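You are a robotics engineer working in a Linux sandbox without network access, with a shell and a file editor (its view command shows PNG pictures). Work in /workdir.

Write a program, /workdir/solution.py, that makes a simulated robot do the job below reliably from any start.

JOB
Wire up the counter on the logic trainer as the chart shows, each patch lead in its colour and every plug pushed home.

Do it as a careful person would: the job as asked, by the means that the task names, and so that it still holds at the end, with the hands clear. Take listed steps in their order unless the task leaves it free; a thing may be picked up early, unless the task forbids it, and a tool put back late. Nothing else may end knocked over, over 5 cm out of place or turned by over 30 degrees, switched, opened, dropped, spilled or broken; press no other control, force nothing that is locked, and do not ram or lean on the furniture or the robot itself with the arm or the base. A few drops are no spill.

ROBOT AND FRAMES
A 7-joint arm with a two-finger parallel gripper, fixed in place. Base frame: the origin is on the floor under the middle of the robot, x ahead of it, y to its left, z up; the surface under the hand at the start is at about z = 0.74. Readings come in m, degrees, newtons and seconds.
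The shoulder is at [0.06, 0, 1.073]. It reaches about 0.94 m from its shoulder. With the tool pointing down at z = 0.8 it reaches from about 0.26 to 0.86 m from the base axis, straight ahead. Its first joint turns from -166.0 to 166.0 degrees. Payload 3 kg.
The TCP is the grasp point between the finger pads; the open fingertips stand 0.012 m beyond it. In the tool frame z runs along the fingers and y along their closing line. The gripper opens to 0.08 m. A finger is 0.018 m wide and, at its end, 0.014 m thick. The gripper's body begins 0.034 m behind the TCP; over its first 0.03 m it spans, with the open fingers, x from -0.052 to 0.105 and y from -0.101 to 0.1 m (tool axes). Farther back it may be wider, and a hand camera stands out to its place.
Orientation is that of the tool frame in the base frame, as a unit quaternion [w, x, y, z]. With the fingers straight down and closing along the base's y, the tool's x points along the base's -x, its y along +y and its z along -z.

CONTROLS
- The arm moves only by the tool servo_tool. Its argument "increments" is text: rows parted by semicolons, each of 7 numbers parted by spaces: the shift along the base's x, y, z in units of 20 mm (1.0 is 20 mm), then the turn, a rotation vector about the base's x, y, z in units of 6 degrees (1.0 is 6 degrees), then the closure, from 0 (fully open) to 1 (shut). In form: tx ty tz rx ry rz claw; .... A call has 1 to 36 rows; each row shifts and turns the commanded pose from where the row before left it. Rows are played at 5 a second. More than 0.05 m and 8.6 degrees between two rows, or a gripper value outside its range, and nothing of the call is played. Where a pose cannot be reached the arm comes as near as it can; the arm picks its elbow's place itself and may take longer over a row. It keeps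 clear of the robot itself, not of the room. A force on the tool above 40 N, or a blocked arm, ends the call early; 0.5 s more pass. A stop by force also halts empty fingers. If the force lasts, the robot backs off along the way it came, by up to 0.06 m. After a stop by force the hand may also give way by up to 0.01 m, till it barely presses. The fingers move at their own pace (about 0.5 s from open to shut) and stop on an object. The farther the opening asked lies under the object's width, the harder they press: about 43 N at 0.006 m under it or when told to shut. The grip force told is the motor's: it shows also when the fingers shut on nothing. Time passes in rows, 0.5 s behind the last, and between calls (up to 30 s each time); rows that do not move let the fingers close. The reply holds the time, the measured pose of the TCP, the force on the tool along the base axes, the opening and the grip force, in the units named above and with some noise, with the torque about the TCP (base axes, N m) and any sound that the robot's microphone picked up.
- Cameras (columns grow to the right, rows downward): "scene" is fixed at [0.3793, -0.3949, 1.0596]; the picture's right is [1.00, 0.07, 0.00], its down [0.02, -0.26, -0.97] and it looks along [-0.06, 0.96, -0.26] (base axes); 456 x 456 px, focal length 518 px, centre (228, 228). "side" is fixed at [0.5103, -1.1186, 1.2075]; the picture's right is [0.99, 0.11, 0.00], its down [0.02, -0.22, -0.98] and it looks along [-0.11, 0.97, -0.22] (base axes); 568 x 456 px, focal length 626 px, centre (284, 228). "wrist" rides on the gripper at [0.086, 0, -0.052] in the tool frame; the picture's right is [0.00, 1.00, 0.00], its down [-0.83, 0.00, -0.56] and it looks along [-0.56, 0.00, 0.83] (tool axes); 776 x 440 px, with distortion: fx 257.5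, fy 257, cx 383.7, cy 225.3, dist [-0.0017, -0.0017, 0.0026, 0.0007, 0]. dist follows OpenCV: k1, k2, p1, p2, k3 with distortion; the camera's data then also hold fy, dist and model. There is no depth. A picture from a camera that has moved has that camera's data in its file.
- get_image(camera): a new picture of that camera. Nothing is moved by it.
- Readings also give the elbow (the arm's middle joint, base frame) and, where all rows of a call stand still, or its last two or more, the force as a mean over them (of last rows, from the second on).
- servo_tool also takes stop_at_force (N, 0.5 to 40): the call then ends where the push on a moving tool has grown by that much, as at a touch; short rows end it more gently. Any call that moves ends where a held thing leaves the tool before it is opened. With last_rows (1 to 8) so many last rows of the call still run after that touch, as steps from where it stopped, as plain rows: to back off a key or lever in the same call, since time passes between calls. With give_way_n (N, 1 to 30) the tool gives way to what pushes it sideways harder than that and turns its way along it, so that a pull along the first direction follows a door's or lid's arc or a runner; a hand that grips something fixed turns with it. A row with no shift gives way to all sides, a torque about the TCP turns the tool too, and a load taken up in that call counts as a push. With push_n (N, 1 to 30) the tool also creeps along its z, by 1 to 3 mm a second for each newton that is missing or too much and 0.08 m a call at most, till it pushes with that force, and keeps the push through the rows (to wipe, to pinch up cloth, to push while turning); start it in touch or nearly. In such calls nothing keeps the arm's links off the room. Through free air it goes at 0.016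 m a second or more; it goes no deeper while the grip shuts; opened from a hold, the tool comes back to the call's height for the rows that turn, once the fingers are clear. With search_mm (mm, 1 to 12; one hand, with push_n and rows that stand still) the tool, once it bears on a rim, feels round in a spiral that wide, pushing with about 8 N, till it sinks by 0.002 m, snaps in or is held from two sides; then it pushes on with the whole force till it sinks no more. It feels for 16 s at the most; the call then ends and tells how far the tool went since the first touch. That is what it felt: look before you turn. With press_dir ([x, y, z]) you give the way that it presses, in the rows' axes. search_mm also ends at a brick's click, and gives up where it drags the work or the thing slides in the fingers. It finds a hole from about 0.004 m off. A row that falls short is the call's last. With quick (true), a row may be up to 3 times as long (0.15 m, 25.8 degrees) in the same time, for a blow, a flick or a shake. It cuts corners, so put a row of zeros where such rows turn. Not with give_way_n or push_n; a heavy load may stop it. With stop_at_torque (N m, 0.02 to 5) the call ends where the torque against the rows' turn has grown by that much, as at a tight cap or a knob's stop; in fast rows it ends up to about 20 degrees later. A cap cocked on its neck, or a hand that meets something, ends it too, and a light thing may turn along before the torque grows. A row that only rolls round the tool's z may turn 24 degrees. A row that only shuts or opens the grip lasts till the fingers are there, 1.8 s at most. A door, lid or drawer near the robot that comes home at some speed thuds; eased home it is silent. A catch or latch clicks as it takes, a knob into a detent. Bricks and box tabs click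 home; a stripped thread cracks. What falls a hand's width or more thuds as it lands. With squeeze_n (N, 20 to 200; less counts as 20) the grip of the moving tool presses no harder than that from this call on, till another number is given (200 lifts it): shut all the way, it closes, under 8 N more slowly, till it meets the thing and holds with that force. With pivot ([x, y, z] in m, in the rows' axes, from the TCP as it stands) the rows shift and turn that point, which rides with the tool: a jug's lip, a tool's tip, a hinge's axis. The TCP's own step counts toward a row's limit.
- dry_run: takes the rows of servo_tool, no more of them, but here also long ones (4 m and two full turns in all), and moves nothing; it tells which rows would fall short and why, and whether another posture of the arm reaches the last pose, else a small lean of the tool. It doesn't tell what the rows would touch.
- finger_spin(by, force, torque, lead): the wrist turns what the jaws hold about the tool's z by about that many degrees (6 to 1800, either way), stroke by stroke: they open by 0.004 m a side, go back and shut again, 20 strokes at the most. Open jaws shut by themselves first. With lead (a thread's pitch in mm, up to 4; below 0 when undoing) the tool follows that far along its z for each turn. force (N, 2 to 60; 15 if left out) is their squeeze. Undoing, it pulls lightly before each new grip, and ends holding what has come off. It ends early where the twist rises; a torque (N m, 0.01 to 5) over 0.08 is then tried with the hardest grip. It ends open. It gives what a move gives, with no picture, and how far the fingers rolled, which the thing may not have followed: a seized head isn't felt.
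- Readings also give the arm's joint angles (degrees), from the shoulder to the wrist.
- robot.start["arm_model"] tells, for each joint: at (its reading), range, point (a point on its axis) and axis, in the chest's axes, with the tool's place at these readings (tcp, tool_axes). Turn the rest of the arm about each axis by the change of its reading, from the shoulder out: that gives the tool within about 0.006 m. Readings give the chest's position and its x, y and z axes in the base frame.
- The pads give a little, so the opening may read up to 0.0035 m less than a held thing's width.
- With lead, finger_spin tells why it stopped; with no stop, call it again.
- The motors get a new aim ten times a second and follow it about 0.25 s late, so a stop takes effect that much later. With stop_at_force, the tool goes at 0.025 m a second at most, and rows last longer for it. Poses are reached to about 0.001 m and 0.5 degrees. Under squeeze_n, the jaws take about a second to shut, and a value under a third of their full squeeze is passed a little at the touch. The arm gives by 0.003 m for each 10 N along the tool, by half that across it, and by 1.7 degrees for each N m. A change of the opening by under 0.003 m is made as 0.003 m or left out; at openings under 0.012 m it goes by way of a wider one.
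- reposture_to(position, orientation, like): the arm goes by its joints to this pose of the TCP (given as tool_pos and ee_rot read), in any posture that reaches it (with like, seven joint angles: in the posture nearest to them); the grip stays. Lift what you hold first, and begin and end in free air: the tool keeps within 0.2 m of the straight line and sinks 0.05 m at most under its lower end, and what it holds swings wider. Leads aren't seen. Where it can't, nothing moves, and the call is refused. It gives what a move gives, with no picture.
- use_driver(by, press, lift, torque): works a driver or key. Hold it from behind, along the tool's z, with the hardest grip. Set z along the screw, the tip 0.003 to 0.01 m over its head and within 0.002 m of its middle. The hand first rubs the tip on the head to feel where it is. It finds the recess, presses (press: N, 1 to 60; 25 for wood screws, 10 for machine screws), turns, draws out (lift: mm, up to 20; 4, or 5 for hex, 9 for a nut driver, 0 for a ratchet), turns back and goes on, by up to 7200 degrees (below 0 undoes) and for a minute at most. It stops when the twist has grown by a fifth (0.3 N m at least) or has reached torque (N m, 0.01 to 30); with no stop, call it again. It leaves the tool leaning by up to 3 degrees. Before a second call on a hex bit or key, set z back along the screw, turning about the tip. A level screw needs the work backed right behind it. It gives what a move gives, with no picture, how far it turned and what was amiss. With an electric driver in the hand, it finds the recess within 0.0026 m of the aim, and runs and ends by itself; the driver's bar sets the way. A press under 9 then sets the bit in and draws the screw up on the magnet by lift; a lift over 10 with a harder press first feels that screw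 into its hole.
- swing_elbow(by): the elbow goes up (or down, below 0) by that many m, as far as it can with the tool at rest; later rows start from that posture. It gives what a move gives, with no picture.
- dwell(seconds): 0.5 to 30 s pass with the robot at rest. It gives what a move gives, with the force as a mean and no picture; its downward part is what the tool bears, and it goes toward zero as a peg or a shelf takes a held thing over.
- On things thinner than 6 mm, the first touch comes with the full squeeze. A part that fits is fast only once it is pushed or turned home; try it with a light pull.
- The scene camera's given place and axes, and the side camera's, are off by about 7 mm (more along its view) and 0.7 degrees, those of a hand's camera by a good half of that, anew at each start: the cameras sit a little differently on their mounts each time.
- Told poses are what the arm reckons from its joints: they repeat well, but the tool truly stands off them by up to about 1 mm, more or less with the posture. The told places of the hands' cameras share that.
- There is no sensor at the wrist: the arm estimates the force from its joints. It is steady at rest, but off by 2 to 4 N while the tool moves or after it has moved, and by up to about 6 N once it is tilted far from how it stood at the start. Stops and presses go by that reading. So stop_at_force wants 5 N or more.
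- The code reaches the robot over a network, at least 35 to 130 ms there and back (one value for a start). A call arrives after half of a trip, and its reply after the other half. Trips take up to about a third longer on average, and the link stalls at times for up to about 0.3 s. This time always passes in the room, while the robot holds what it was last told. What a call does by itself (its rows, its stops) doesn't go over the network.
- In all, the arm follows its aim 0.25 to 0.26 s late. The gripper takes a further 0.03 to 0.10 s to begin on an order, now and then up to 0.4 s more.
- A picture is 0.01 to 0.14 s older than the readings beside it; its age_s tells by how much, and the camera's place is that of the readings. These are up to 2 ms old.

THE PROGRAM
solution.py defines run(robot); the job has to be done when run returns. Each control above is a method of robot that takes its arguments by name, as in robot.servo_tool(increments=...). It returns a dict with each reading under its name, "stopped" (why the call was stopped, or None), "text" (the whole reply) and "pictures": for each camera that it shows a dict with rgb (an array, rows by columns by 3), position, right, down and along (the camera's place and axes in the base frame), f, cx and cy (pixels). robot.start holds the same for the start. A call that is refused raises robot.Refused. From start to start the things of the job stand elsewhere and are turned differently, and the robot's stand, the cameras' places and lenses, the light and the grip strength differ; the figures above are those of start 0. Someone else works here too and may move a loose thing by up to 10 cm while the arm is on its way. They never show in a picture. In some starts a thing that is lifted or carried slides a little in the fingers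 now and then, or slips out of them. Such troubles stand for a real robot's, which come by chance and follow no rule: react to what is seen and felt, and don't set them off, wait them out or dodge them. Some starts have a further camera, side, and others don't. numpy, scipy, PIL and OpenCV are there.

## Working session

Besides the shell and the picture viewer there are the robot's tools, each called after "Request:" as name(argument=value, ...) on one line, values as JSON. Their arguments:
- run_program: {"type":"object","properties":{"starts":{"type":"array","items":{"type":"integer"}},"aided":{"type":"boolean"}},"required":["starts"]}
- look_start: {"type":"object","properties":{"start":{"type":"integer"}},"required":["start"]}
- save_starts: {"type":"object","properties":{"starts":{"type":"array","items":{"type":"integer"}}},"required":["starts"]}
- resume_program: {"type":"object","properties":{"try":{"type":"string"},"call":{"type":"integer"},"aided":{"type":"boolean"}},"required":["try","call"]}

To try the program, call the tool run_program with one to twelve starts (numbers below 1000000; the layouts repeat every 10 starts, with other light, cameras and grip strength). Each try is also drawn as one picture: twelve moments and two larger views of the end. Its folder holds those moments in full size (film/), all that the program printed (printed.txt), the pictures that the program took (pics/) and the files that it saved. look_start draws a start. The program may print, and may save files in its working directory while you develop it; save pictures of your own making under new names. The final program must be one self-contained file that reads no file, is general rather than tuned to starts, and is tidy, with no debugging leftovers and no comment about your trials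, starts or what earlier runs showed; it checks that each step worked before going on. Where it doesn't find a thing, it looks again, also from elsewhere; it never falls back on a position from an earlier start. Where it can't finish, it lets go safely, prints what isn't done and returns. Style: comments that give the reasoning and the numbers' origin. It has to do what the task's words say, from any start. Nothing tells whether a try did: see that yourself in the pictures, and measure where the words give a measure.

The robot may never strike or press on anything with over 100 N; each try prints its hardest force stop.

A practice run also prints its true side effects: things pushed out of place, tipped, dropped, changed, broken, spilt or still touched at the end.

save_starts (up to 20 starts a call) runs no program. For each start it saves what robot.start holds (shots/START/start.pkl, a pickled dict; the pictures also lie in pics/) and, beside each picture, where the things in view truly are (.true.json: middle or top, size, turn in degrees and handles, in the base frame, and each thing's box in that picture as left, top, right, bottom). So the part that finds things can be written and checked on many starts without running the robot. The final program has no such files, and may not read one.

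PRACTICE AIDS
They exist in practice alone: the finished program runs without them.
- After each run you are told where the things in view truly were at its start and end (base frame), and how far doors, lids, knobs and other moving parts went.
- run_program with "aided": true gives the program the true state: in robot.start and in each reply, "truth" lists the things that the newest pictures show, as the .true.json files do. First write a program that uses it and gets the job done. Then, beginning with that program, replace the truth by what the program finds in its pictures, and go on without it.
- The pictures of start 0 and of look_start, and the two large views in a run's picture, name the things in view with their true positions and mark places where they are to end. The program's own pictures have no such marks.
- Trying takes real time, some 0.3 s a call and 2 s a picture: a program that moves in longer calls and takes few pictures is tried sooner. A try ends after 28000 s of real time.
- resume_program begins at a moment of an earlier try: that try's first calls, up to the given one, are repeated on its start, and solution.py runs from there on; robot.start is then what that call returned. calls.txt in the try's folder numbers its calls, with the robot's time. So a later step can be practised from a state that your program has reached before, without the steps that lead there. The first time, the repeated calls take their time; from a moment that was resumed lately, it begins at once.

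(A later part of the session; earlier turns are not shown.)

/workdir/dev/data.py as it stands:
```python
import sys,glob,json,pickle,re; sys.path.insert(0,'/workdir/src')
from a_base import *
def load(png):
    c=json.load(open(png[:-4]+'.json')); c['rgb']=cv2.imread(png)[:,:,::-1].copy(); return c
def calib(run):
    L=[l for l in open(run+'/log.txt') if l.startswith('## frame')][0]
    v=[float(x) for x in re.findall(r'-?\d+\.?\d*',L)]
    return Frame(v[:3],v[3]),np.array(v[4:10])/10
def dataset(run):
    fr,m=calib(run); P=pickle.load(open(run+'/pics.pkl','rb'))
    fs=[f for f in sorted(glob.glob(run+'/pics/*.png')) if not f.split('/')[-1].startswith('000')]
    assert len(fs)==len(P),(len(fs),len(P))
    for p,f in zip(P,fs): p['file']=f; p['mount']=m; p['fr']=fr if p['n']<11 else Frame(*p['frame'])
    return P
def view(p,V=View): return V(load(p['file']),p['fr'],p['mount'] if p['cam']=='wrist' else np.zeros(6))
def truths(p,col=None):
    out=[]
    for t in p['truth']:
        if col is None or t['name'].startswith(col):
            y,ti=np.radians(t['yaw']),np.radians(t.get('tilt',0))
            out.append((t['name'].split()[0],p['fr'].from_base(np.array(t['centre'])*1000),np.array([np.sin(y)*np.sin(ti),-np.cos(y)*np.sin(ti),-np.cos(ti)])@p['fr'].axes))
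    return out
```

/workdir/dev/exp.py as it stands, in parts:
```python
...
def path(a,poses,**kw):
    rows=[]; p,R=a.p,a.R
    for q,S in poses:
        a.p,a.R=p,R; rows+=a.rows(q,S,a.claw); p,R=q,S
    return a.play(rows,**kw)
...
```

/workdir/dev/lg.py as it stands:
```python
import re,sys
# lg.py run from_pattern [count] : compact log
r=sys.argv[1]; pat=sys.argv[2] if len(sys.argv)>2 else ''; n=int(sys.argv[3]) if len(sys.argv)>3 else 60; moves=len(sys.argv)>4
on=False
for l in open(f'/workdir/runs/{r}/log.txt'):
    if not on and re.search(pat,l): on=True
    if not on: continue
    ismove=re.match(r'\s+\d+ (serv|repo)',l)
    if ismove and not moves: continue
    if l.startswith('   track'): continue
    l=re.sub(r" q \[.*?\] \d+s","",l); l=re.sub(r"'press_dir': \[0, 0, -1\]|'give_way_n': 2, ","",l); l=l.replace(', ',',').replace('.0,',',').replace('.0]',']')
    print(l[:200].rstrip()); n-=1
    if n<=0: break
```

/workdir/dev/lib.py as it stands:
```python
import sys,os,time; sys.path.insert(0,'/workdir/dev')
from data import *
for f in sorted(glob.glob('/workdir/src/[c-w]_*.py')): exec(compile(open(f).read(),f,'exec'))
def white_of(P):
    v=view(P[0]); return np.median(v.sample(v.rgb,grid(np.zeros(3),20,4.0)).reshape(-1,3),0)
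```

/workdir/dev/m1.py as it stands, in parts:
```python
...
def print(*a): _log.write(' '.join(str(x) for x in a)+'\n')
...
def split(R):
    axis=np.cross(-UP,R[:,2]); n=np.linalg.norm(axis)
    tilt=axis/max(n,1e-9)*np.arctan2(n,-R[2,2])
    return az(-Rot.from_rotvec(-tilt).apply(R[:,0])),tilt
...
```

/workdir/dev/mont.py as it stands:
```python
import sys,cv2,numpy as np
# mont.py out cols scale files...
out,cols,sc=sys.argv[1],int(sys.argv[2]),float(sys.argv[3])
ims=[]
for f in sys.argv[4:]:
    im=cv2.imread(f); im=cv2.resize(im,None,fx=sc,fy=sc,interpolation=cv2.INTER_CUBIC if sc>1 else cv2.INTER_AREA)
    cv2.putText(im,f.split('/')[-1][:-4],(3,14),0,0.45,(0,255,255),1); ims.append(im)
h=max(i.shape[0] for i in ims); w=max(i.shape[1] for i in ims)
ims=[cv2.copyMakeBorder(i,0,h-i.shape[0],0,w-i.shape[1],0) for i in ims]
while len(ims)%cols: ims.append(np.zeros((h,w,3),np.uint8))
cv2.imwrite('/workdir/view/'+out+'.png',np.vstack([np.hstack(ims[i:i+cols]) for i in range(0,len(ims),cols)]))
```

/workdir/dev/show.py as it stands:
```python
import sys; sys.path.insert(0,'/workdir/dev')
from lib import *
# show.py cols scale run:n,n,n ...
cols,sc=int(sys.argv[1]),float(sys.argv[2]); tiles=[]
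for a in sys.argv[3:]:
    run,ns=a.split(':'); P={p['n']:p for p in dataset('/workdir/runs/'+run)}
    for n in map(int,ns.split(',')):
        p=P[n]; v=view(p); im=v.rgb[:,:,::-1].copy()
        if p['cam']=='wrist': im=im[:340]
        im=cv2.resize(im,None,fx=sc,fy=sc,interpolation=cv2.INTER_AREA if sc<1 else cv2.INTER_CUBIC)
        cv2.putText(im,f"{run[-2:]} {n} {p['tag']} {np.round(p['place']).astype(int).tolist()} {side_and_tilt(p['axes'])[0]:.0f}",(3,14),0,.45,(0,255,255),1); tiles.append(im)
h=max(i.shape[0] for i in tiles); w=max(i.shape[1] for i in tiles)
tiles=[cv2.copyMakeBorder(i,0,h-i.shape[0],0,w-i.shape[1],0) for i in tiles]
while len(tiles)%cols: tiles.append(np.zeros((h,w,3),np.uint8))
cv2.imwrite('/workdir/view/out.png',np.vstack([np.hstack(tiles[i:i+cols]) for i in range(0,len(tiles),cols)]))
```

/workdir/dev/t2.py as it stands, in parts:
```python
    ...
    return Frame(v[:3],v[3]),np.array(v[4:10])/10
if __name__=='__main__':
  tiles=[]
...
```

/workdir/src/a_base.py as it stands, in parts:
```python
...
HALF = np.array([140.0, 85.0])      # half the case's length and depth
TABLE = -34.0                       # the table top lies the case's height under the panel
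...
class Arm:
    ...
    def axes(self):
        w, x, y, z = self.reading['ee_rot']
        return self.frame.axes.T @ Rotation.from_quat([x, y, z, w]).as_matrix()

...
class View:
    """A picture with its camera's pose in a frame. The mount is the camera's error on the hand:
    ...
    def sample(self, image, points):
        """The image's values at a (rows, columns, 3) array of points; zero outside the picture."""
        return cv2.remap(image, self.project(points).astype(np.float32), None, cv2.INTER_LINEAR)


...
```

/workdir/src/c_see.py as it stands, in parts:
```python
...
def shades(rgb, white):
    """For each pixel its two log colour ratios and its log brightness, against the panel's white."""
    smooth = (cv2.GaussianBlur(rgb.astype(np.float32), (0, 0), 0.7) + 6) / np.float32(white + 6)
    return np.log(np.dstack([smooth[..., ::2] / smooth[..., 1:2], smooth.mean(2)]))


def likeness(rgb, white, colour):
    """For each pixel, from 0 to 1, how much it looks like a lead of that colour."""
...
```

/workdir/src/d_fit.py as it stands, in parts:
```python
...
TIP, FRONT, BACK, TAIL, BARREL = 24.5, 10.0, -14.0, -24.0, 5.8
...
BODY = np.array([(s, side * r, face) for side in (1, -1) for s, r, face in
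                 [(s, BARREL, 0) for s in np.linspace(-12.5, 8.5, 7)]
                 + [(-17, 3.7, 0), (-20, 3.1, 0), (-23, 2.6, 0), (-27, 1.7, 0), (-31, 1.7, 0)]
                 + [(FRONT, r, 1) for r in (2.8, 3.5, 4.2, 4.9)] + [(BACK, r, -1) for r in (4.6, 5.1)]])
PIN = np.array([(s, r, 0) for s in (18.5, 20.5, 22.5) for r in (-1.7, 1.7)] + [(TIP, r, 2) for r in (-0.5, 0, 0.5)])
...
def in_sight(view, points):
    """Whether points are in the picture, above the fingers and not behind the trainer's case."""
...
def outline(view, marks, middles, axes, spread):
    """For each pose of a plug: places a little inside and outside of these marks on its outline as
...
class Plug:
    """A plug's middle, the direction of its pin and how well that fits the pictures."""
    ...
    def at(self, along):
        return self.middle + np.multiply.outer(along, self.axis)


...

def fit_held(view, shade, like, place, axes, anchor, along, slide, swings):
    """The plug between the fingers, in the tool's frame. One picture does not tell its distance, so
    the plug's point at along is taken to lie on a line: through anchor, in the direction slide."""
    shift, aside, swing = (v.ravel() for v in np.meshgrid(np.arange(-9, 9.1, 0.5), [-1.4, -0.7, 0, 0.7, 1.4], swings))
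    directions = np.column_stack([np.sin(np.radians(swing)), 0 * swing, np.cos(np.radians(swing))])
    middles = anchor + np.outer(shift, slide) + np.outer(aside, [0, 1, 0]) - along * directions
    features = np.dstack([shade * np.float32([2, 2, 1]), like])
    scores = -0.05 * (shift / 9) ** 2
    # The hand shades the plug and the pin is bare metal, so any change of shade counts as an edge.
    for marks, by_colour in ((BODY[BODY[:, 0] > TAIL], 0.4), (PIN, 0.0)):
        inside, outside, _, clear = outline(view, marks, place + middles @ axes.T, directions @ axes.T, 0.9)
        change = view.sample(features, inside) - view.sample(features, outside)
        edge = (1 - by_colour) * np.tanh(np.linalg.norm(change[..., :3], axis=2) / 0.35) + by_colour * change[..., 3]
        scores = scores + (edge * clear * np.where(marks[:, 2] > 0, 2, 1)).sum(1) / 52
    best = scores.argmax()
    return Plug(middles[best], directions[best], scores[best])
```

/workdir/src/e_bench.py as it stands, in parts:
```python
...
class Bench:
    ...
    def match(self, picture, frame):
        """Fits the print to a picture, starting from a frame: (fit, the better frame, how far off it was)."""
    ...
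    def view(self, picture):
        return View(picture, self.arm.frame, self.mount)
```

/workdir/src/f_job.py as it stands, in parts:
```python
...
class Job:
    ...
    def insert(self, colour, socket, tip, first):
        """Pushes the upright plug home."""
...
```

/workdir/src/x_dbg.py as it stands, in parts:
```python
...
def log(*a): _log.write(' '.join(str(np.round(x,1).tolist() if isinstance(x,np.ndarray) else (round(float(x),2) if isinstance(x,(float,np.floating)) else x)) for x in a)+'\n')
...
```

```bash
cd /workdir && python3 - <<'E'
import re,glob,numpy as np
for r in sorted(glob.glob('runs/011*')):
    L=open(r+'/log.txt').read().split('\n'); out=''; on=False; last=None
    for l in L:
        if l.startswith('## ====='): 
            if '|' in out: print(out)
            out=r[-2:]+' '+l[9:]; on=l.split()[3] in ('8','4','2','1','SLOW','OUT')
        m=re.match(r'\s+\d+ (serv|repo) \S+ (\[.*?\])',l)
        if m: last=np.array(eval(m.group(2)))
        m=re.match(r'## (before|hang|laid|hover|up) c .*\| (.*)',l)
        if m and on:
            ps=eval(m.group(2)); ps.sort(key=lambda p:np.linalg.norm(np.array(p[0])-last))
            out+=f" | {m.group(1)[:3]} "+(f"{np.round(ps[1][0]).astype(int).tolist()} d{ps[1][2]}".replace(' ','') if len(ps)>1 else '-')
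            if m.group(1)=='hang': out+=f" H{np.round(last[:2]).astype(int).tolist()}".replace(', ',',')
    if '|' in out: print(out)
E
python3 dev/mont.py out 3 1 $(python3 - <<'E'
import sys; sys.path.insert(0,'dev')
from data import *
P=dataset('runs/011_start23')+dataset('runs/011_start27')
fs=[p['file'] for p in P if p['cam']=='scene']
print(' '.join(fs[i] for i in (1,2,3,4,7,8)))
E
)
```

```text
21 green 4 0 | bef [-20,-195,-28]d0 | han [-79,-193,63]d79 H[6,-140] | lai [-36,-182,-11]d66 | hov [-32,-194,-25]d18 | up [-28,-205,-26]d9
23 green 4 0 | bef [-139,-119,-28]d0 | han [-72,-185,64]d81 H[7,-140] | lai [-36,-130,-10]d71 | hov [-156,-84,-28]d3 | up [-156,-84,-28]d1
23 yellow 2 0 | bef [98,-179,-26]d10 | han [111,-185,82]d66 H[27,-140] | lai [73,-170,-12]d64 | hov [81,-162,-26]d18 | up [153,-130,-26]d18
23 red 1 0 | bef [-124,-170,-28]d0 | han [103,-194,66]d50 H[58,-141] | lai [84,-171,-18]d38 | hov [93,-165,-26]d18
23 red 1 1 | bef [10,-162,-28]d0 | han [95,-220,66]d32 H[58,-141] | lai [88,-195,-26]d18 | hov [69,-196,-26]d18 | up [99,-107,-28]d0
23 white SLOW 0 | bef [135,-146,-28]d0 | han [-186,-106,56]d78 H[-197,-61] | lai [-243,-77,-16]d45 | hov [-240,-40,-26]d18 | up [-240,-39,-26]d18
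27 green 4 0 | bef [-88,-117,-27]d0 | han [-28,-117,71]d77 H[6,-140] | lai [-33,-136,-8]d84 | hov [-28,-152,-24]d19 | up [-27,-151,-24]d19
27 yellow 2 0 | bef [111,-207,-27]d0 | han [64,-197,67]d69 H[28,-141] | lai [-28,-165,-14]d47 | hov [-29,-170,-24]d18 | up [-29,-170,-25]d15
27 red 1 0 | bef [-77,-217,-182]d76 | han [33,-208,44]d83 H[58,-141] | lai [32,-188,-13]d53 | hov [39,-209,-24]d18
27 red 1 1 | bef [-215,-78,-24]d4 | han [-1,-103,74]d54 H[57,-140] | lai [20,-127,-20]d30 | hov [156,-136,-25]d-8
27 red 1 2 | bef [-11,-165,-24]d15 | han [61,-197,127]d57 H[57,-140] | lai [82,-154,19]d60 | hov [91,-128,-20]d28 | up [95,-118,-24]d18
```

View /workdir/view/out.png

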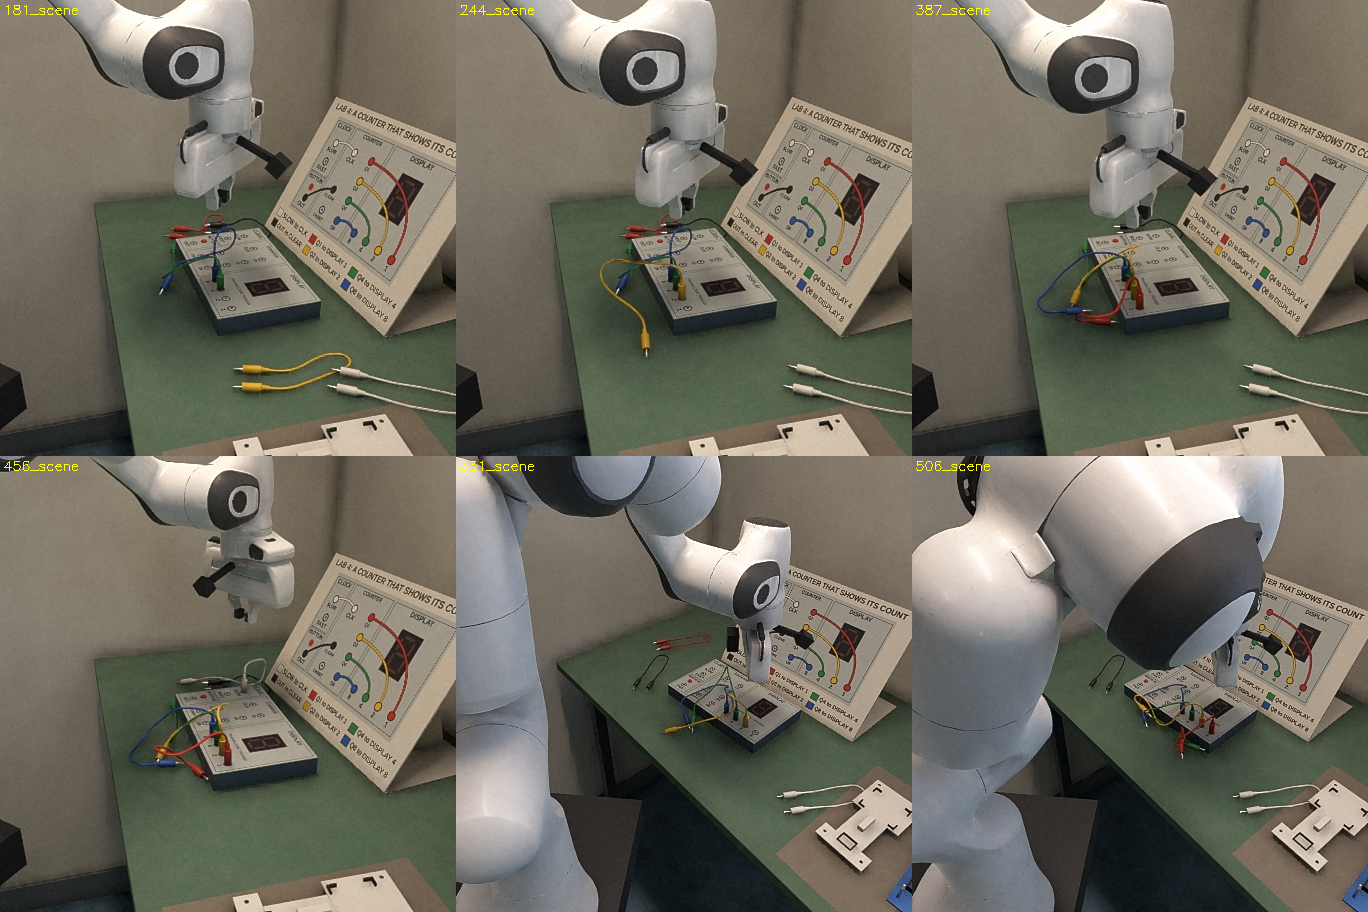

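```bash
cd /workdir && cat > dev/plan.py <<'E'
import sys; sys.path.insert(0,'/workdir/dev')
from lib import *
def planview(run,ns=None,step=1.8):
    P=[p for p in dataset('/workdir/runs/'+run) if p['cam']=='wrist']
    P=[p for p in P if p['n'] in ns] if ns else P[5:11]
    xs=np.arange(-420,400,step); ys=np.arange(170,-330,-step)
    pts=np.stack([*np.meshgrid(xs,ys),np.full((len(ys),len(xs)),TABLE+3)],-1)
    pts[(np.abs(pts[...,:2])<HALF).all(-1),2]=0
    best=np.zeros(pts.shape[:2])-1; out=np.zeros(pts.shape,np.uint8)
    for p in P:
        v=view(p); q=in_sight(v,pts)*1/np.linalg.norm(pts-v.place,axis=-1); im=v.sample(v.rgb,pts)
        m=(q>best)&(q>0); out[m]=im[m]; best[m]=q[m]
    out=np.clip(out[:,:,::-1]*1.25,0,255).astype(np.uint8).copy()
    for x in range(-400,400,100):
        for y in range(-300,200,100): cv2.drawMarker(out,(int((x+420)/step),int((170-y)/step)),(0,255,255),0,4,1)
    cv2.putText(out,run,(3,14),0,.45,(0,255,255),1)
    return out
if __name__=='__main__':
    t=[planview(r) for r in sys.argv[1:]]
    while len(t)%3: t.append(t[0]*0)
    cv2.imwrite('/workdir/view/out.png',np.vstack([np.hstack(t[i:i+3]) for i in range(0,len(t),3)]))
E
python3 dev/plan.py 011_start20 011_start21 011_start22 011_start23 011_start25 011_start27
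```

```text
(no output)
```

View /workdir/view/out.png

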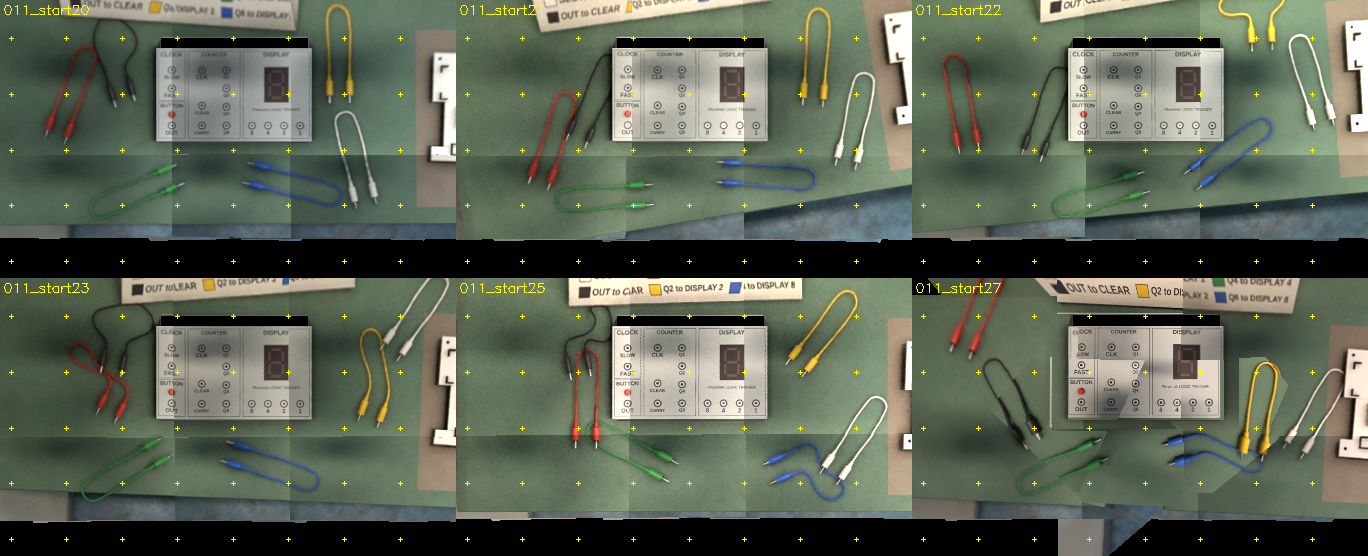

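```bash
cd /workdir && python3 - <<'E'
import sys; sys.path.insert(0,'dev')
from data import *
for r in ('011_start23','011_start27'):
    print(r,[(p['n'],p['tag'][0][0]+p['tag'][1][:3]) for p in dataset('runs/'+r) if p['tag'][1] in('before','upright')])
E
python3 dev/lg.py 011_start23 '===== blue Q8 0' 9 | cut -c1-170; python3 dev/lg.py 011_start27 '===== blue Q8 1' 9 | cut -c1-170
```

```text
011_start23 [(40, 'bbef'), (45, 'bupr'), (73, 'bbef'), (78, 'bupr'), (98, 'bbef'), (103, 'bupr'), (137, 'gbef'), (142, 'gupr'), (195, 'ybef'), (200, 'yupr'), (228, 'ybef'), (233, 'yupr'), (296, 'rbef'), (301, 'rupr'), (329, 'rbef'), (334, 'rupr'), (396, 'wbef'), (401, 'wupr'), (429, 'wbef'), (434, 'wupr')]
011_start27 [(42, 'bbef'), (47, 'bupr'), (75, 'bbef'), (80, 'bupr'), (108, 'bbef'), (113, 'bupr'), (140, 'bbef'), (145, 'bupr'), (165, 'bbef'), (170, 'bupr'), (197, 'gbef'), (202, 'gupr'), (230, 'gbef'), (235, 'gupr'), (276, 'ybef'), (281, 'yupr'), (310, 'ybef'), (315, 'yupr'), (360, 'rbef'), (365, 'rupr'), (411, 'rbef'), (416, 'rupr'), (444, 'rbef'), (449, 'rupr'), (488, 'rbef'), (493, 'rupr'), (531, 'rbef'), (536, 'rupr')]
## ===== blue Q8 0
   plugs blue [(0.9,[-47,-129,-21],-90,19),(0.44,[-49,-89,-2],-81,26),(0.37,[-48,-92,-6],55,74)]
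   plugs blue [(0.84,[-48,-130,-20],-91,25),(0.38,[-49,-95,-5],94,-14),(0.31,[-49,-91,-7],74,81)]
## grasp [-47.5,-119.2,-8.4] 0.63 (np.float64(-90.60067151325066),array([ 0.,-0., 0.])) 24 -12
## table not seen
## before not seen
   seen 0.88 beta 38.0 tip [20.9,0.7,34.1] true
## pivoted not seen
## upright not seen
## ===== blue Q8 1
   plugs blue [(0.94,[-25,-141,-28],-24,7),(0.44,[-68,-97,-4],98,-15),(0.4,[-71,-99,-15],-101,49)]
   plugs blue [(0.99,[-25,-141,-25],-26,6),(0.29,[-61,-117,-16],137,-23)]
## grasp [-37.6,-135.3,-17.5] 4.27 (np.float64(-26.372456526550554),array([ -8.88409075,-17.91850807,  0.        ])) 24 -12
## table not seen
## before not seen
   seen 0.9 beta 42.0 tip [24.8,-0.7,35.4] true
## pivoted not seen
## upright not seen
```

```bash
cd /workdir && python3 dev/show.py 2 0.85 011_start23:73,78 011_start27:140,145 011_start27:488,493
```

```text
(no output)
```

View /workdir/view/out.png

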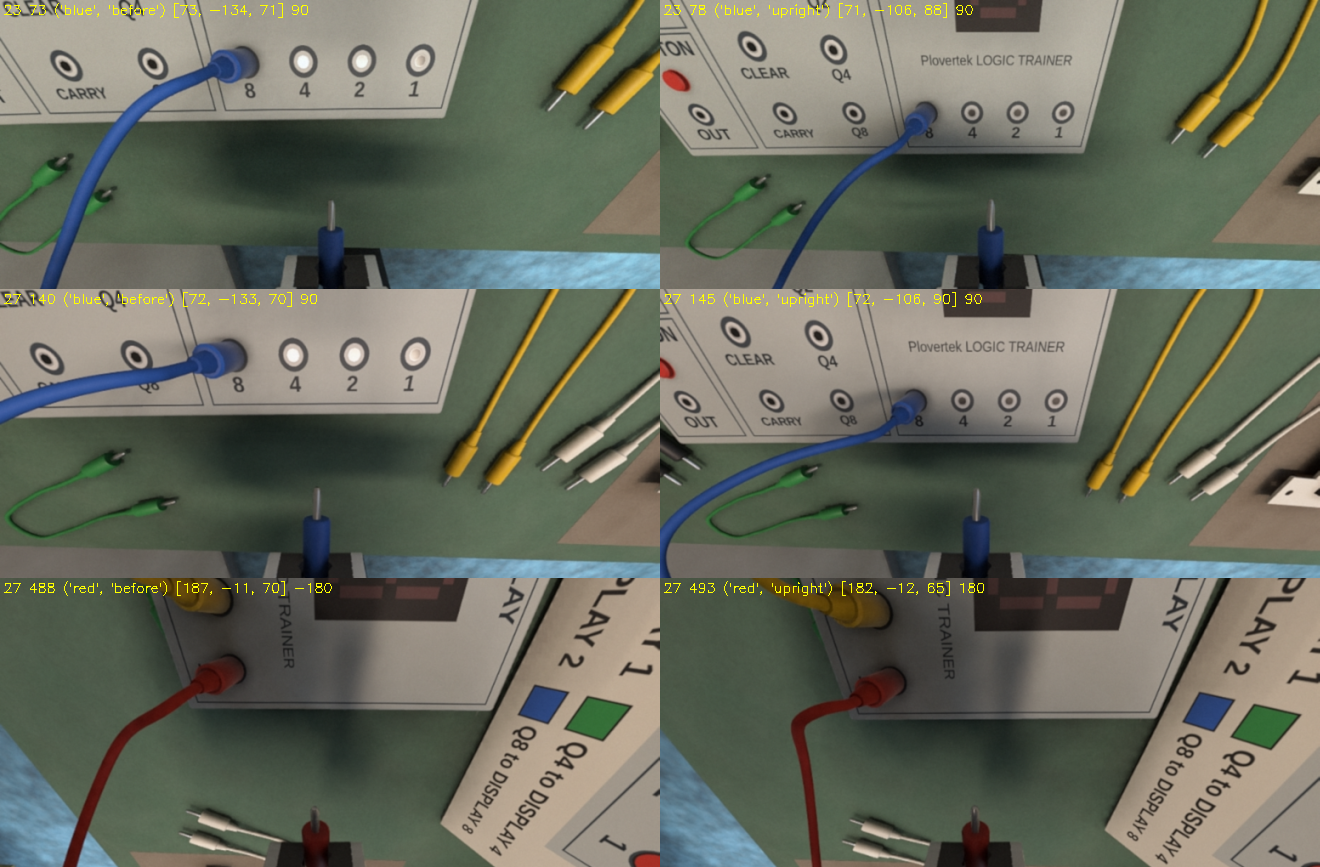

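```bash
cd /workdir && python3 - <<'E'
s=open('src/d_fit.py').read()
a=s.index('def fit_held'); 
s=s[:a]+'''def fit_held(view, shade, like, place, axes, anchor, along, slide, swings, with_pin):
    """The plug between the fingers, in the tool's frame. One picture does not tell its distance, so
    the plug's point at along is taken to lie on a line: through anchor, in the direction slide."""
    shift, aside, swing = (v.ravel() for v in np.meshgrid(np.linspace(-9, 9, 55), np.linspace(-1.6, 1.6, 9), swings))
    directions = np.column_stack([np.sin(np.radians(swing)), 0 * swing, np.cos(np.radians(swing))])
    middles = anchor + np.outer(shift, slide) + np.outer(aside, [0, 1, 0]) - along * directions
    features = np.dstack([shade * np.float32([2, 2, 1]), like])
    scores = -0.05 * (shift / 9) ** 2
    # The hand shades the plug and the pin is bare metal, so any change of shade counts as an edge.
    for marks, by_colour in ((BODY[BODY[:, 0] > TAIL], 0.4), (PIN, 0.0))[:1 + with_pin]:
        inside, outside, _, clear = outline(view, marks, place + middles @ axes.T, directions @ axes.T, 0.9)
        change = view.sample(features, inside) - view.sample(features, outside)
        edge = (1 - by_colour) * np.tanh(np.linalg.norm(change[..., :3], axis=2) / 0.35) + by_colour * change[..., 3]
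        scores = scores + (edge * clear * np.where(marks[:, 2] > 0, 2, 1)).sum(1) / 52
    best = scores.argmax()
    return Plug(middles[best], directions[best], scores[best])
'''
open('src/d_fit.py','w').write(s)
E
cat > dev/t15.py <<'E'
import sys; sys.path.insert(0,'/workdir/dev')
from lib import *
# body-only fit: repeatability between upright and hover pictures
for run in ('011_start21','011_start23','011_start27'):
    P=dataset('runs/'+run); W=white_of(P); out=''
    for p in P:
        if p['tag'][1] in('upright','hover'):
            v=view(p); col=p['tag'][0]; sh,lk=shades(v.rgb,W),likeness(v.rgb,W,col)
            t=time.time(); f=fit_held(v,sh,lk,p['place'],p['axes'],np.array([0,0,30.]),FRONT,[0,0,1],[7],False); t=time.time()-t
            g=fit_held(v,sh,lk,p['place'],p['axes'],np.array([0,0,30.]),FRONT,[0,0,1],[7],True)
            if p['tag'][1]=='upright': print(out); out=f"{run[-2:]} {col:6}"
            out+=f" | {f.fit:.2f} y{f.at(FRONT)[1]:+.1f} z{f.at(FRONT)[2]:.1f} (pin {g.at(FRONT)[2]:.1f})"
    print(out)
E
python3 dev/t15.py | grep .
```

```text
21 blue   | 0.70 y+0.4 z31.7 (pin 32.3) | 0.73 y-0.4 z31.7 (pin 32.3)
21 green  | 0.72 y+0.0 z31.7 (pin 31.7) | 0.73 y-0.4 z31.3 (pin 31.3)
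21 green  | 0.71 y+0.4 z32.3 (pin 32.0) | 0.62 y+0.4 z29.7 (pin 30.3)
23 blue   | 0.69 y+0.0 z28.3 (pin 28.3) | 0.69 y+0.8 z30.3 (pin 30.7)
23 blue   | 0.60 y+0.0 z32.7 (pin 32.7)
23 blue   | 0.69 y+0.4 z28.7 (pin 28.3) | 0.63 y-0.8 z29.3 (pin 29.3)
23 green  | 0.71 y+0.0 z30.3 (pin 30.0) | 0.73 y+0.8 z31.0 (pin 31.7)
23 yellow | 0.73 y+0.0 z28.7 (pin 28.3) | 0.75 y+0.8 z28.0 (pin 28.3)
23 yellow | 0.76 y+0.0 z28.7 (pin 28.3) | 0.65 y-0.4 z30.3 (pin 30.3)
23 red    | 0.73 y+0.4 z29.0 (pin 29.0) | 0.76 y+0.8 z30.0 (pin 31.0)
23 red    | 0.73 y-0.4 z28.7 (pin 28.3) | 0.75 y+0.8 z28.3 (pin 28.3)
23 white  | 0.49 y+0.4 z29.7 (pin 29.7) | 0.35 y+0.4 z31.0 (pin 31.7)
23 white  | 0.54 y+0.8 z31.0 (pin 31.0) | 0.34 y+0.0 z32.3 (pin 33.0)
27 blue   | 0.71 y-0.4 z30.0 (pin 30.0) | 0.73 y+0.4 z31.7 (pin 32.7)
27 blue   | 0.70 y-0.4 z28.3 (pin 28.7) | 0.69 y+0.0 z28.3 (pin 28.3)
27 blue   | 0.69 y+0.0 z28.3 (pin 28.3) | 0.66 y-0.4 z30.0 (pin 30.7)
27 blue   | 0.54 y-0.8 z36.7 (pin 36.7)
27 blue   | 0.69 y+0.0 z28.3 (pin 28.0) | 0.65 y-0.4 z29.7 (pin 30.0)
27 green  | 0.73 y-0.4 z31.3 (pin 31.0) | 0.70 y+0.0 z30.7 (pin 31.3)
27 green  | 0.72 y+0.4 z28.0 (pin 27.7) | 0.67 y+0.0 z29.7 (pin 29.7)
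27 yellow | 0.72 y-0.8 z29.7 (pin 29.7) | 0.74 y+0.0 z29.3 (pin 29.3)
27 yellow | 0.73 y-0.4 z28.7 (pin 28.0) | 0.60 y-0.4 z29.0 (pin 29.0)
27 red    | 0.75 y-0.4 z29.7 (pin 29.3) | 0.77 y+0.0 z30.3 (pin 31.0)
27 red    | 0.76 y-0.8 z29.7 (pin 30.0) | 0.76 y+0.0 z29.3 (pin 29.7)
27 red    | 0.68 y-0.8 z29.0 (pin 29.0) | 0.75 y+0.0 z28.3 (pin 28.3)
27 red    | 0.59 y-1.2 z25.7 (pin 25.3)
27 red    | 0.75 y-0.8 z30.7 (pin 30.3) | 0.70 y-0.4 z32.3 (pin 32.0)
```

```bash
cd /workdir && cat > dev/crop.py <<'E'
import sys; sys.path.insert(0,'/workdir/dev')
from lib import *
# crop.py cols run:n,n ...   crops of the held plug
cols=int(sys.argv[1]); tiles=[]
for a in sys.argv[2:]:
    run,ns=a.split(':'); P={p['n']:p for p in dataset('/workdir/runs/'+run)}
    for n in map(int,ns.split(',')):
        p=P[n]; v=view(p); im=v.rgb[:,:,::-1].copy(); x0,y0,w,h=345,215,80,100; S=3
        t=cv2.resize(im[y0:y0+h,x0:x0+w],None,fx=S,fy=S,interpolation=cv2.INTER_CUBIC)
        cv2.putText(t,f"{run[-2:]} {n} {p['tag'][1]}",(3,14),0,.45,(0,255,255),1); tiles.append(t)
while len(tiles)%cols: tiles.append(tiles[0]*0)
cv2.imwrite('/workdir/view/out.png',np.vstack([np.hstack(tiles[i:i+cols]) for i in range(0,len(tiles),cols)]))
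E
python3 - <<'E'
import sys; sys.path.insert(0,'dev')
from data import *
print([(p['n'],p['tag'][1]) for p in dataset('runs/011_start23') if p['tag'][0]=='white' and p['tag'][1] in('upright','hover','in')])
E
python3 dev/crop.py 6 011_start23:401,405,408,434,437,440
```

```text
[(401, 'upright'), (405, 'hover'), (408, 'in'), (434, 'upright'), (437, 'hover'), (440, 'in')]
```

View /workdir/view/out.png

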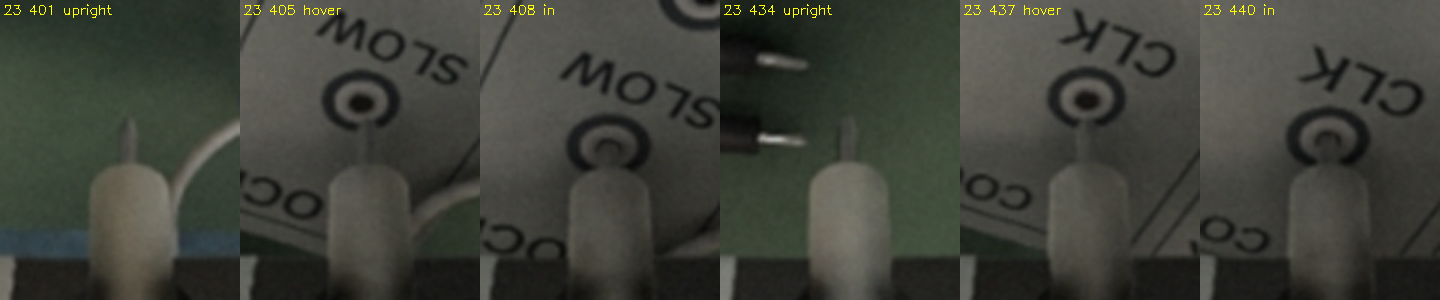

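```bash
cd /workdir && cat > dev/t15.py <<'E'
import sys; sys.path.insert(0,'/workdir/dev')
from lib import *
NOSE=np.array([(s,side*r,face) for side in (1,-1) for s,r,face in [(s,BARREL,0) for s in (-2,1,4,7)]+[(FRONT,r,1) for r in (2.0,2.5,3,3.5,4,4.5,5)]])
def fit_nose(view,place,axes,plug,slide,spread,pw):
    shift,aside=(v.ravel() for v in np.meshgrid(np.arange(-7,7.01,0.1),np.arange(-1.8,1.81,0.1)))
    middles=plug.middle*[1,0,1]+np.outer(shift,slide)+np.outer(aside,[0,1,0])
    image=cv2.GaussianBlur(view.rgb.astype(np.float32),(0,0),0.8)
    inside,outside,_,_=outline(view,NOSE,place+middles@axes.T,np.tile(axes@plug.axis,(len(middles),1)),spread)
    a,b=view.sample(image,inside),view.sample(image,outside)
    ch=np.linalg.norm(a-b,axis=2)
    sc=(ch**pw).mean(1); i=sc.argmax()
    return Plug(middles[i],plug.axis,sc[i]**(1/pw))
import itertools
D=[]
for run in ('011_start21','011_start23','011_start27'):
    P=dataset('runs/'+run); prev=None
    for p in P:
        if p['tag'][1]=='upright': prev=p
        if p['tag'][1]=='hover': D.append((run,prev,view(prev),p,view(p)))
pl=Plug(np.array([-1.2,0,20.]),np.array([np.sin(.12),0,np.cos(.12)]))
for spread,pw in ((0.6,0.5),(0.9,0.5),(0.9,0.25),(0.9,1)):
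    r=[]
    for run,p,v,q,w in D:
        f=fit_nose(v,p['place'],p['axes'],pl,[0,0,1],spread,pw); g=fit_nose(w,q['place'],q['axes'],pl,[0,0,1],spread,pw)
        r.append((q['tag'][0][0],f.middle,g.middle,f.fit,g.fit))
    print(spread,pw,' '.join(f"{c}{b[2]-a[2]:+.1f}" for c,a,b,_,_ in r))
print('y',' '.join(f"{c}{a[1]:+.1f}/{b[1]:+.1f}" for c,a,b,_,_ in r)); print('z',' '.join(f"{c}{a[2]:.1f}" for c,a,b,_,_ in r)); print(' '.join(f"{c}{f:.0f}/{g:.0f}" for c,a,b,f,g in r))
E
python3 dev/t15.py
```

```text
0.6 0.5 b-0.1 g+0.3 g-1.5 b+2.0 b+1.8 g+1.2 y-0.2 y+2.1 r+1.6 r-0.3 w+1.4 w+1.4 b+1.4 b+0.1 b+2.3 b+1.9 g-0.3 g+2.8 y-0.2 y+0.8 r+0.9 r-0.1 r-1.3 r+1.2
0.9 0.5 b-0.1 g+0.4 g-1.5 b+2.0 b+2.0 g+1.2 y-0.1 y+2.3 r+1.5 r-0.3 w+1.3 w+1.4 b+1.4 b+0.1 b+2.3 b+1.9 g-0.3 g+2.9 y-0.1 y+0.8 r+0.8 r-0.2 r-1.2 r+1.1
0.9 0.25 b-0.1 g+0.4 g-1.5 b+1.9 b+2.0 g+1.2 y-0.1 y+2.3 r+1.5 r-0.3 w+1.3 w+1.4 b+1.4 b+0.1 b+2.3 b+2.0 g-0.2 g+2.9 y-0.1 y+0.8 r+0.8 r-0.2 r-1.2 r+1.1
0.9 1 b-0.1 g+0.4 g-1.4 b+2.0 b+1.9 g+1.3 y-0.1 y+2.4 r+1.7 r-0.3 w+1.4 w+1.4 b+1.4 b+0.1 b+2.3 b+1.9 g-0.4 g+2.9 y-0.2 y+0.8 r+0.8 r-0.2 r-1.2 r+1.1
y b+0.6/-0.2 g+0.1/-0.2 g+0.6/+0.2 b+0.0/+0.7 b+0.4/-0.8 g-0.1/+0.6 y-0.1/+0.7 y+0.1/-0.5 r+0.3/+0.6 r-0.5/+0.5 w+0.5/+0.3 w+0.7/-0.2 b-0.3/+0.4 b-0.5/+0.1 b+0.2/-0.1 b-0.1/-0.2 g-0.3/+0.3 g+0.5/+0.0 y-0.4/+0.3 y-0.4/-0.2 r-0.4/+0.1 r-0.6/+0.4 r-0.4/+0.0 r-0.6/-0.2
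z b22.1 g21.4 g21.9 b19.1 b18.6 g19.8 y18.2 y18.2 r19.0 r18.5 w19.6 w21.0 b20.4 b18.7 b18.5 b18.6 g20.6 g17.4 y19.5 y18.5 r19.5 r20.2 r19.6 r21.5
b35/35 g28/37 g26/113 b30/31 b30/59 g30/32 y44/41 y48/35 r36/45 r47/46 w50/32 w57/33 b33/38 b31/36 b31/68 b31/60 g25/30 g26/47 y47/42 y50/41 r42/43 r43/43 r39/45 r71/45
```

```bash
cd /workdir && cat > dev/t16.py <<'E'
import sys; sys.path.insert(0,'/workdir/dev')
from lib import *
for run in ('011_start23',):
    P=dataset('runs/'+run); R={}
    for p in P:
        if p['cam']!='wrist': continue
        v=View(load(p['file']),p['fr'])
        rel=(v.place-p['place'])@p['axes']; A=v.axes@p['axes']
        R.setdefault(p['tag'][1],[]).append(np.r_[rel,np.degrees(np.arctan2(-A[2,0],A[2,2])),np.degrees(A[2,1]),load(p['file']).get('age_s',0)])
    for k,r in R.items():
        print(k,len(r),np.round(np.mean(r,0),2),np.round(np.std(r,0),2))
    print(np.round(R['hover'],2))
print({k:v for k,v in json.load(open('runs/011_start23/pics/000_wrist.json')).items()})
E
python3 dev/t16.py
```

```text
 5 [ 8.731e+01  3.100e-01 -5.064e+01  3.416e+01  2.300e-01  4.000e-02] [2.61 1.65 0.65 0.08 0.16 0.01]
find 52 [ 8.699e+01  1.100e-01 -5.164e+01  3.410e+01 -5.000e-02  4.000e-02] [0.24 0.25 0.22 0.06 0.08 0.01]
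near 30 [ 8.649e+01  9.000e-02 -5.161e+01  3.420e+01  3.000e-02  4.000e-02] [0.5  0.45 0.21 0.08 0.11 0.01]
before 10 [ 8.578e+01 -8.000e-02 -5.160e+01  3.429e+01  1.400e-01  4.000e-02] [0.34 0.32 0.24 0.06 0.08 0.01]
upright 10 [ 8.588e+01 -6.000e-02 -5.168e+01  3.429e+01  1.000e-01  4.000e-02] [0.27 0.34 0.17 0.07 0.04 0.01]
hover 9 [ 8.640e+01  1.600e-01 -5.149e+01  3.420e+01  1.000e-01  4.000e-02] [0.64 0.45 0.17 0.08 0.09 0.01]
in 9 [ 8.641e+01  3.000e-01 -5.162e+01  3.417e+01  7.000e-02  4.000e-02] [0.53 0.32 0.12 0.08 0.11 0.01]
[[ 8.589e+01  5.200e-01 -5.139e+01  3.428e+01  1.400e-01  5.000e-02]
 [ 8.703e+01 -6.500e-01 -5.145e+01  3.414e+01  0.000e+00  4.000e-02]
 [ 8.559e+01  2.300e-01 -5.129e+01  3.432e+01  2.300e-01  4.000e-02]
 [ 8.589e+01  4.900e-01 -5.173e+01  3.422e+01  1.500e-01  3.000e-02]
 [ 8.729e+01 -6.100e-01 -5.151e+01  3.419e+01  6.000e-02  5.000e-02]
 [ 8.617e+01  6.400e-01 -5.138e+01  3.424e+01  8.000e-02  3.000e-02]
 [ 8.572e+01  3.400e-01 -5.180e+01  3.420e+01  2.300e-01  4.000e-02]
 [ 8.679e+01  4.300e-01 -5.156e+01  3.415e+01  4.000e-02  3.000e-02]
 [ 8.719e+01  6.000e-02 -5.130e+01  3.404e+01 -2.000e-02  4.000e-02]]
{'position': [0.007, 0.3739, 1.0492], 'right': [-0.0019, 1.0, -0.0014], 'down': [0.8268, 0.0025, 0.5624], 'along': [0.5624, -0.0, -0.8268], 'f': 257.5, 'cx': 383.7, 'cy': 225.3, 'fy': 257.0, 'dist': [-0.0017, -0.0017, 0.0026, 0.0007, 0], 'model': 'radial', 'age_s': 0.049}
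```

```bash
cd /workdir && python3 - <<'E'
s=open('dev/data.py').read()
s=s.replace("    return P\n","""    for p in P:
        if p['cam']=='wrist':
            v=View(json.load(open(p['file'][:-4]+'.json'))|{'rgb':None},p['fr']); a=np.radians(34.22)
            M=np.array([[0,1,0],[-np.cos(a),0,-np.sin(a)],[-np.sin(a),0,np.cos(a)]])
            p['axes']=v.axes.T@M; p['place']=v.place-p['axes']@[86.2,0,-51.6]
    return P
""")
open('dev/data.py','w').write(s)
E
sed -i 's/for spread,pw in .*/for spread,pw in ((0.9,0.5),):/' dev/t15.py; python3 dev/t15.py
```

```text
0.9 0.5 b-0.1 g+0.2 g-0.1 b+1.2 b+0.1 g+0.8 y+0.0 y-0.1 r+1.1 r-0.5 w+0.0 w+0.1 b+0.8 b+0.0 b+0.0 b+0.0 g-0.1 g+0.4 y+0.1 y-0.3 r+0.5 r-0.1 r-0.2 r+0.5
y b+0.2/+0.2 g+0.3/+0.2 g+0.5/+0.3 b+0.0/-0.1 b+0.2/-0.2 g-0.2/-0.2 y+0.0/-0.1 y+0.0/-0.1 r+0.1/-0.2 r-0.2/-0.2 w+0.3/-0.1 w-0.2/-0.2 b+0.1/+0.0 b+0.1/+0.0 b+0.1/+0.0 b+0.2/+0.0 g-0.1/+0.1 g+0.1/+0.0 y+0.1/+0.1 y+0.0/+0.0 r+0.1/+0.0 r-0.1/+0.0 r+0.0/-0.1 r-0.2/+0.0
z b21.3 g20.6 g21.1 b20.2 b19.0 g21.0 y18.7 y19.4 r19.4 r19.4 w20.2 w20.5 b20.9 b19.5 b19.4 b19.6 g21.2 g18.8 y20.3 y18.5 r20.0 r20.6 r19.7 r21.0
b35/34 g27/35 g25/113 b30/30 b30/56 g29/31 y43/41 y48/32 r36/45 r46/45 w46/30 w55/31 b33/38 b30/35 b31/65 b31/58 g24/28 g26/42 y46/41 y50/38 r42/43 r43/43 r37/45 r71/43
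```

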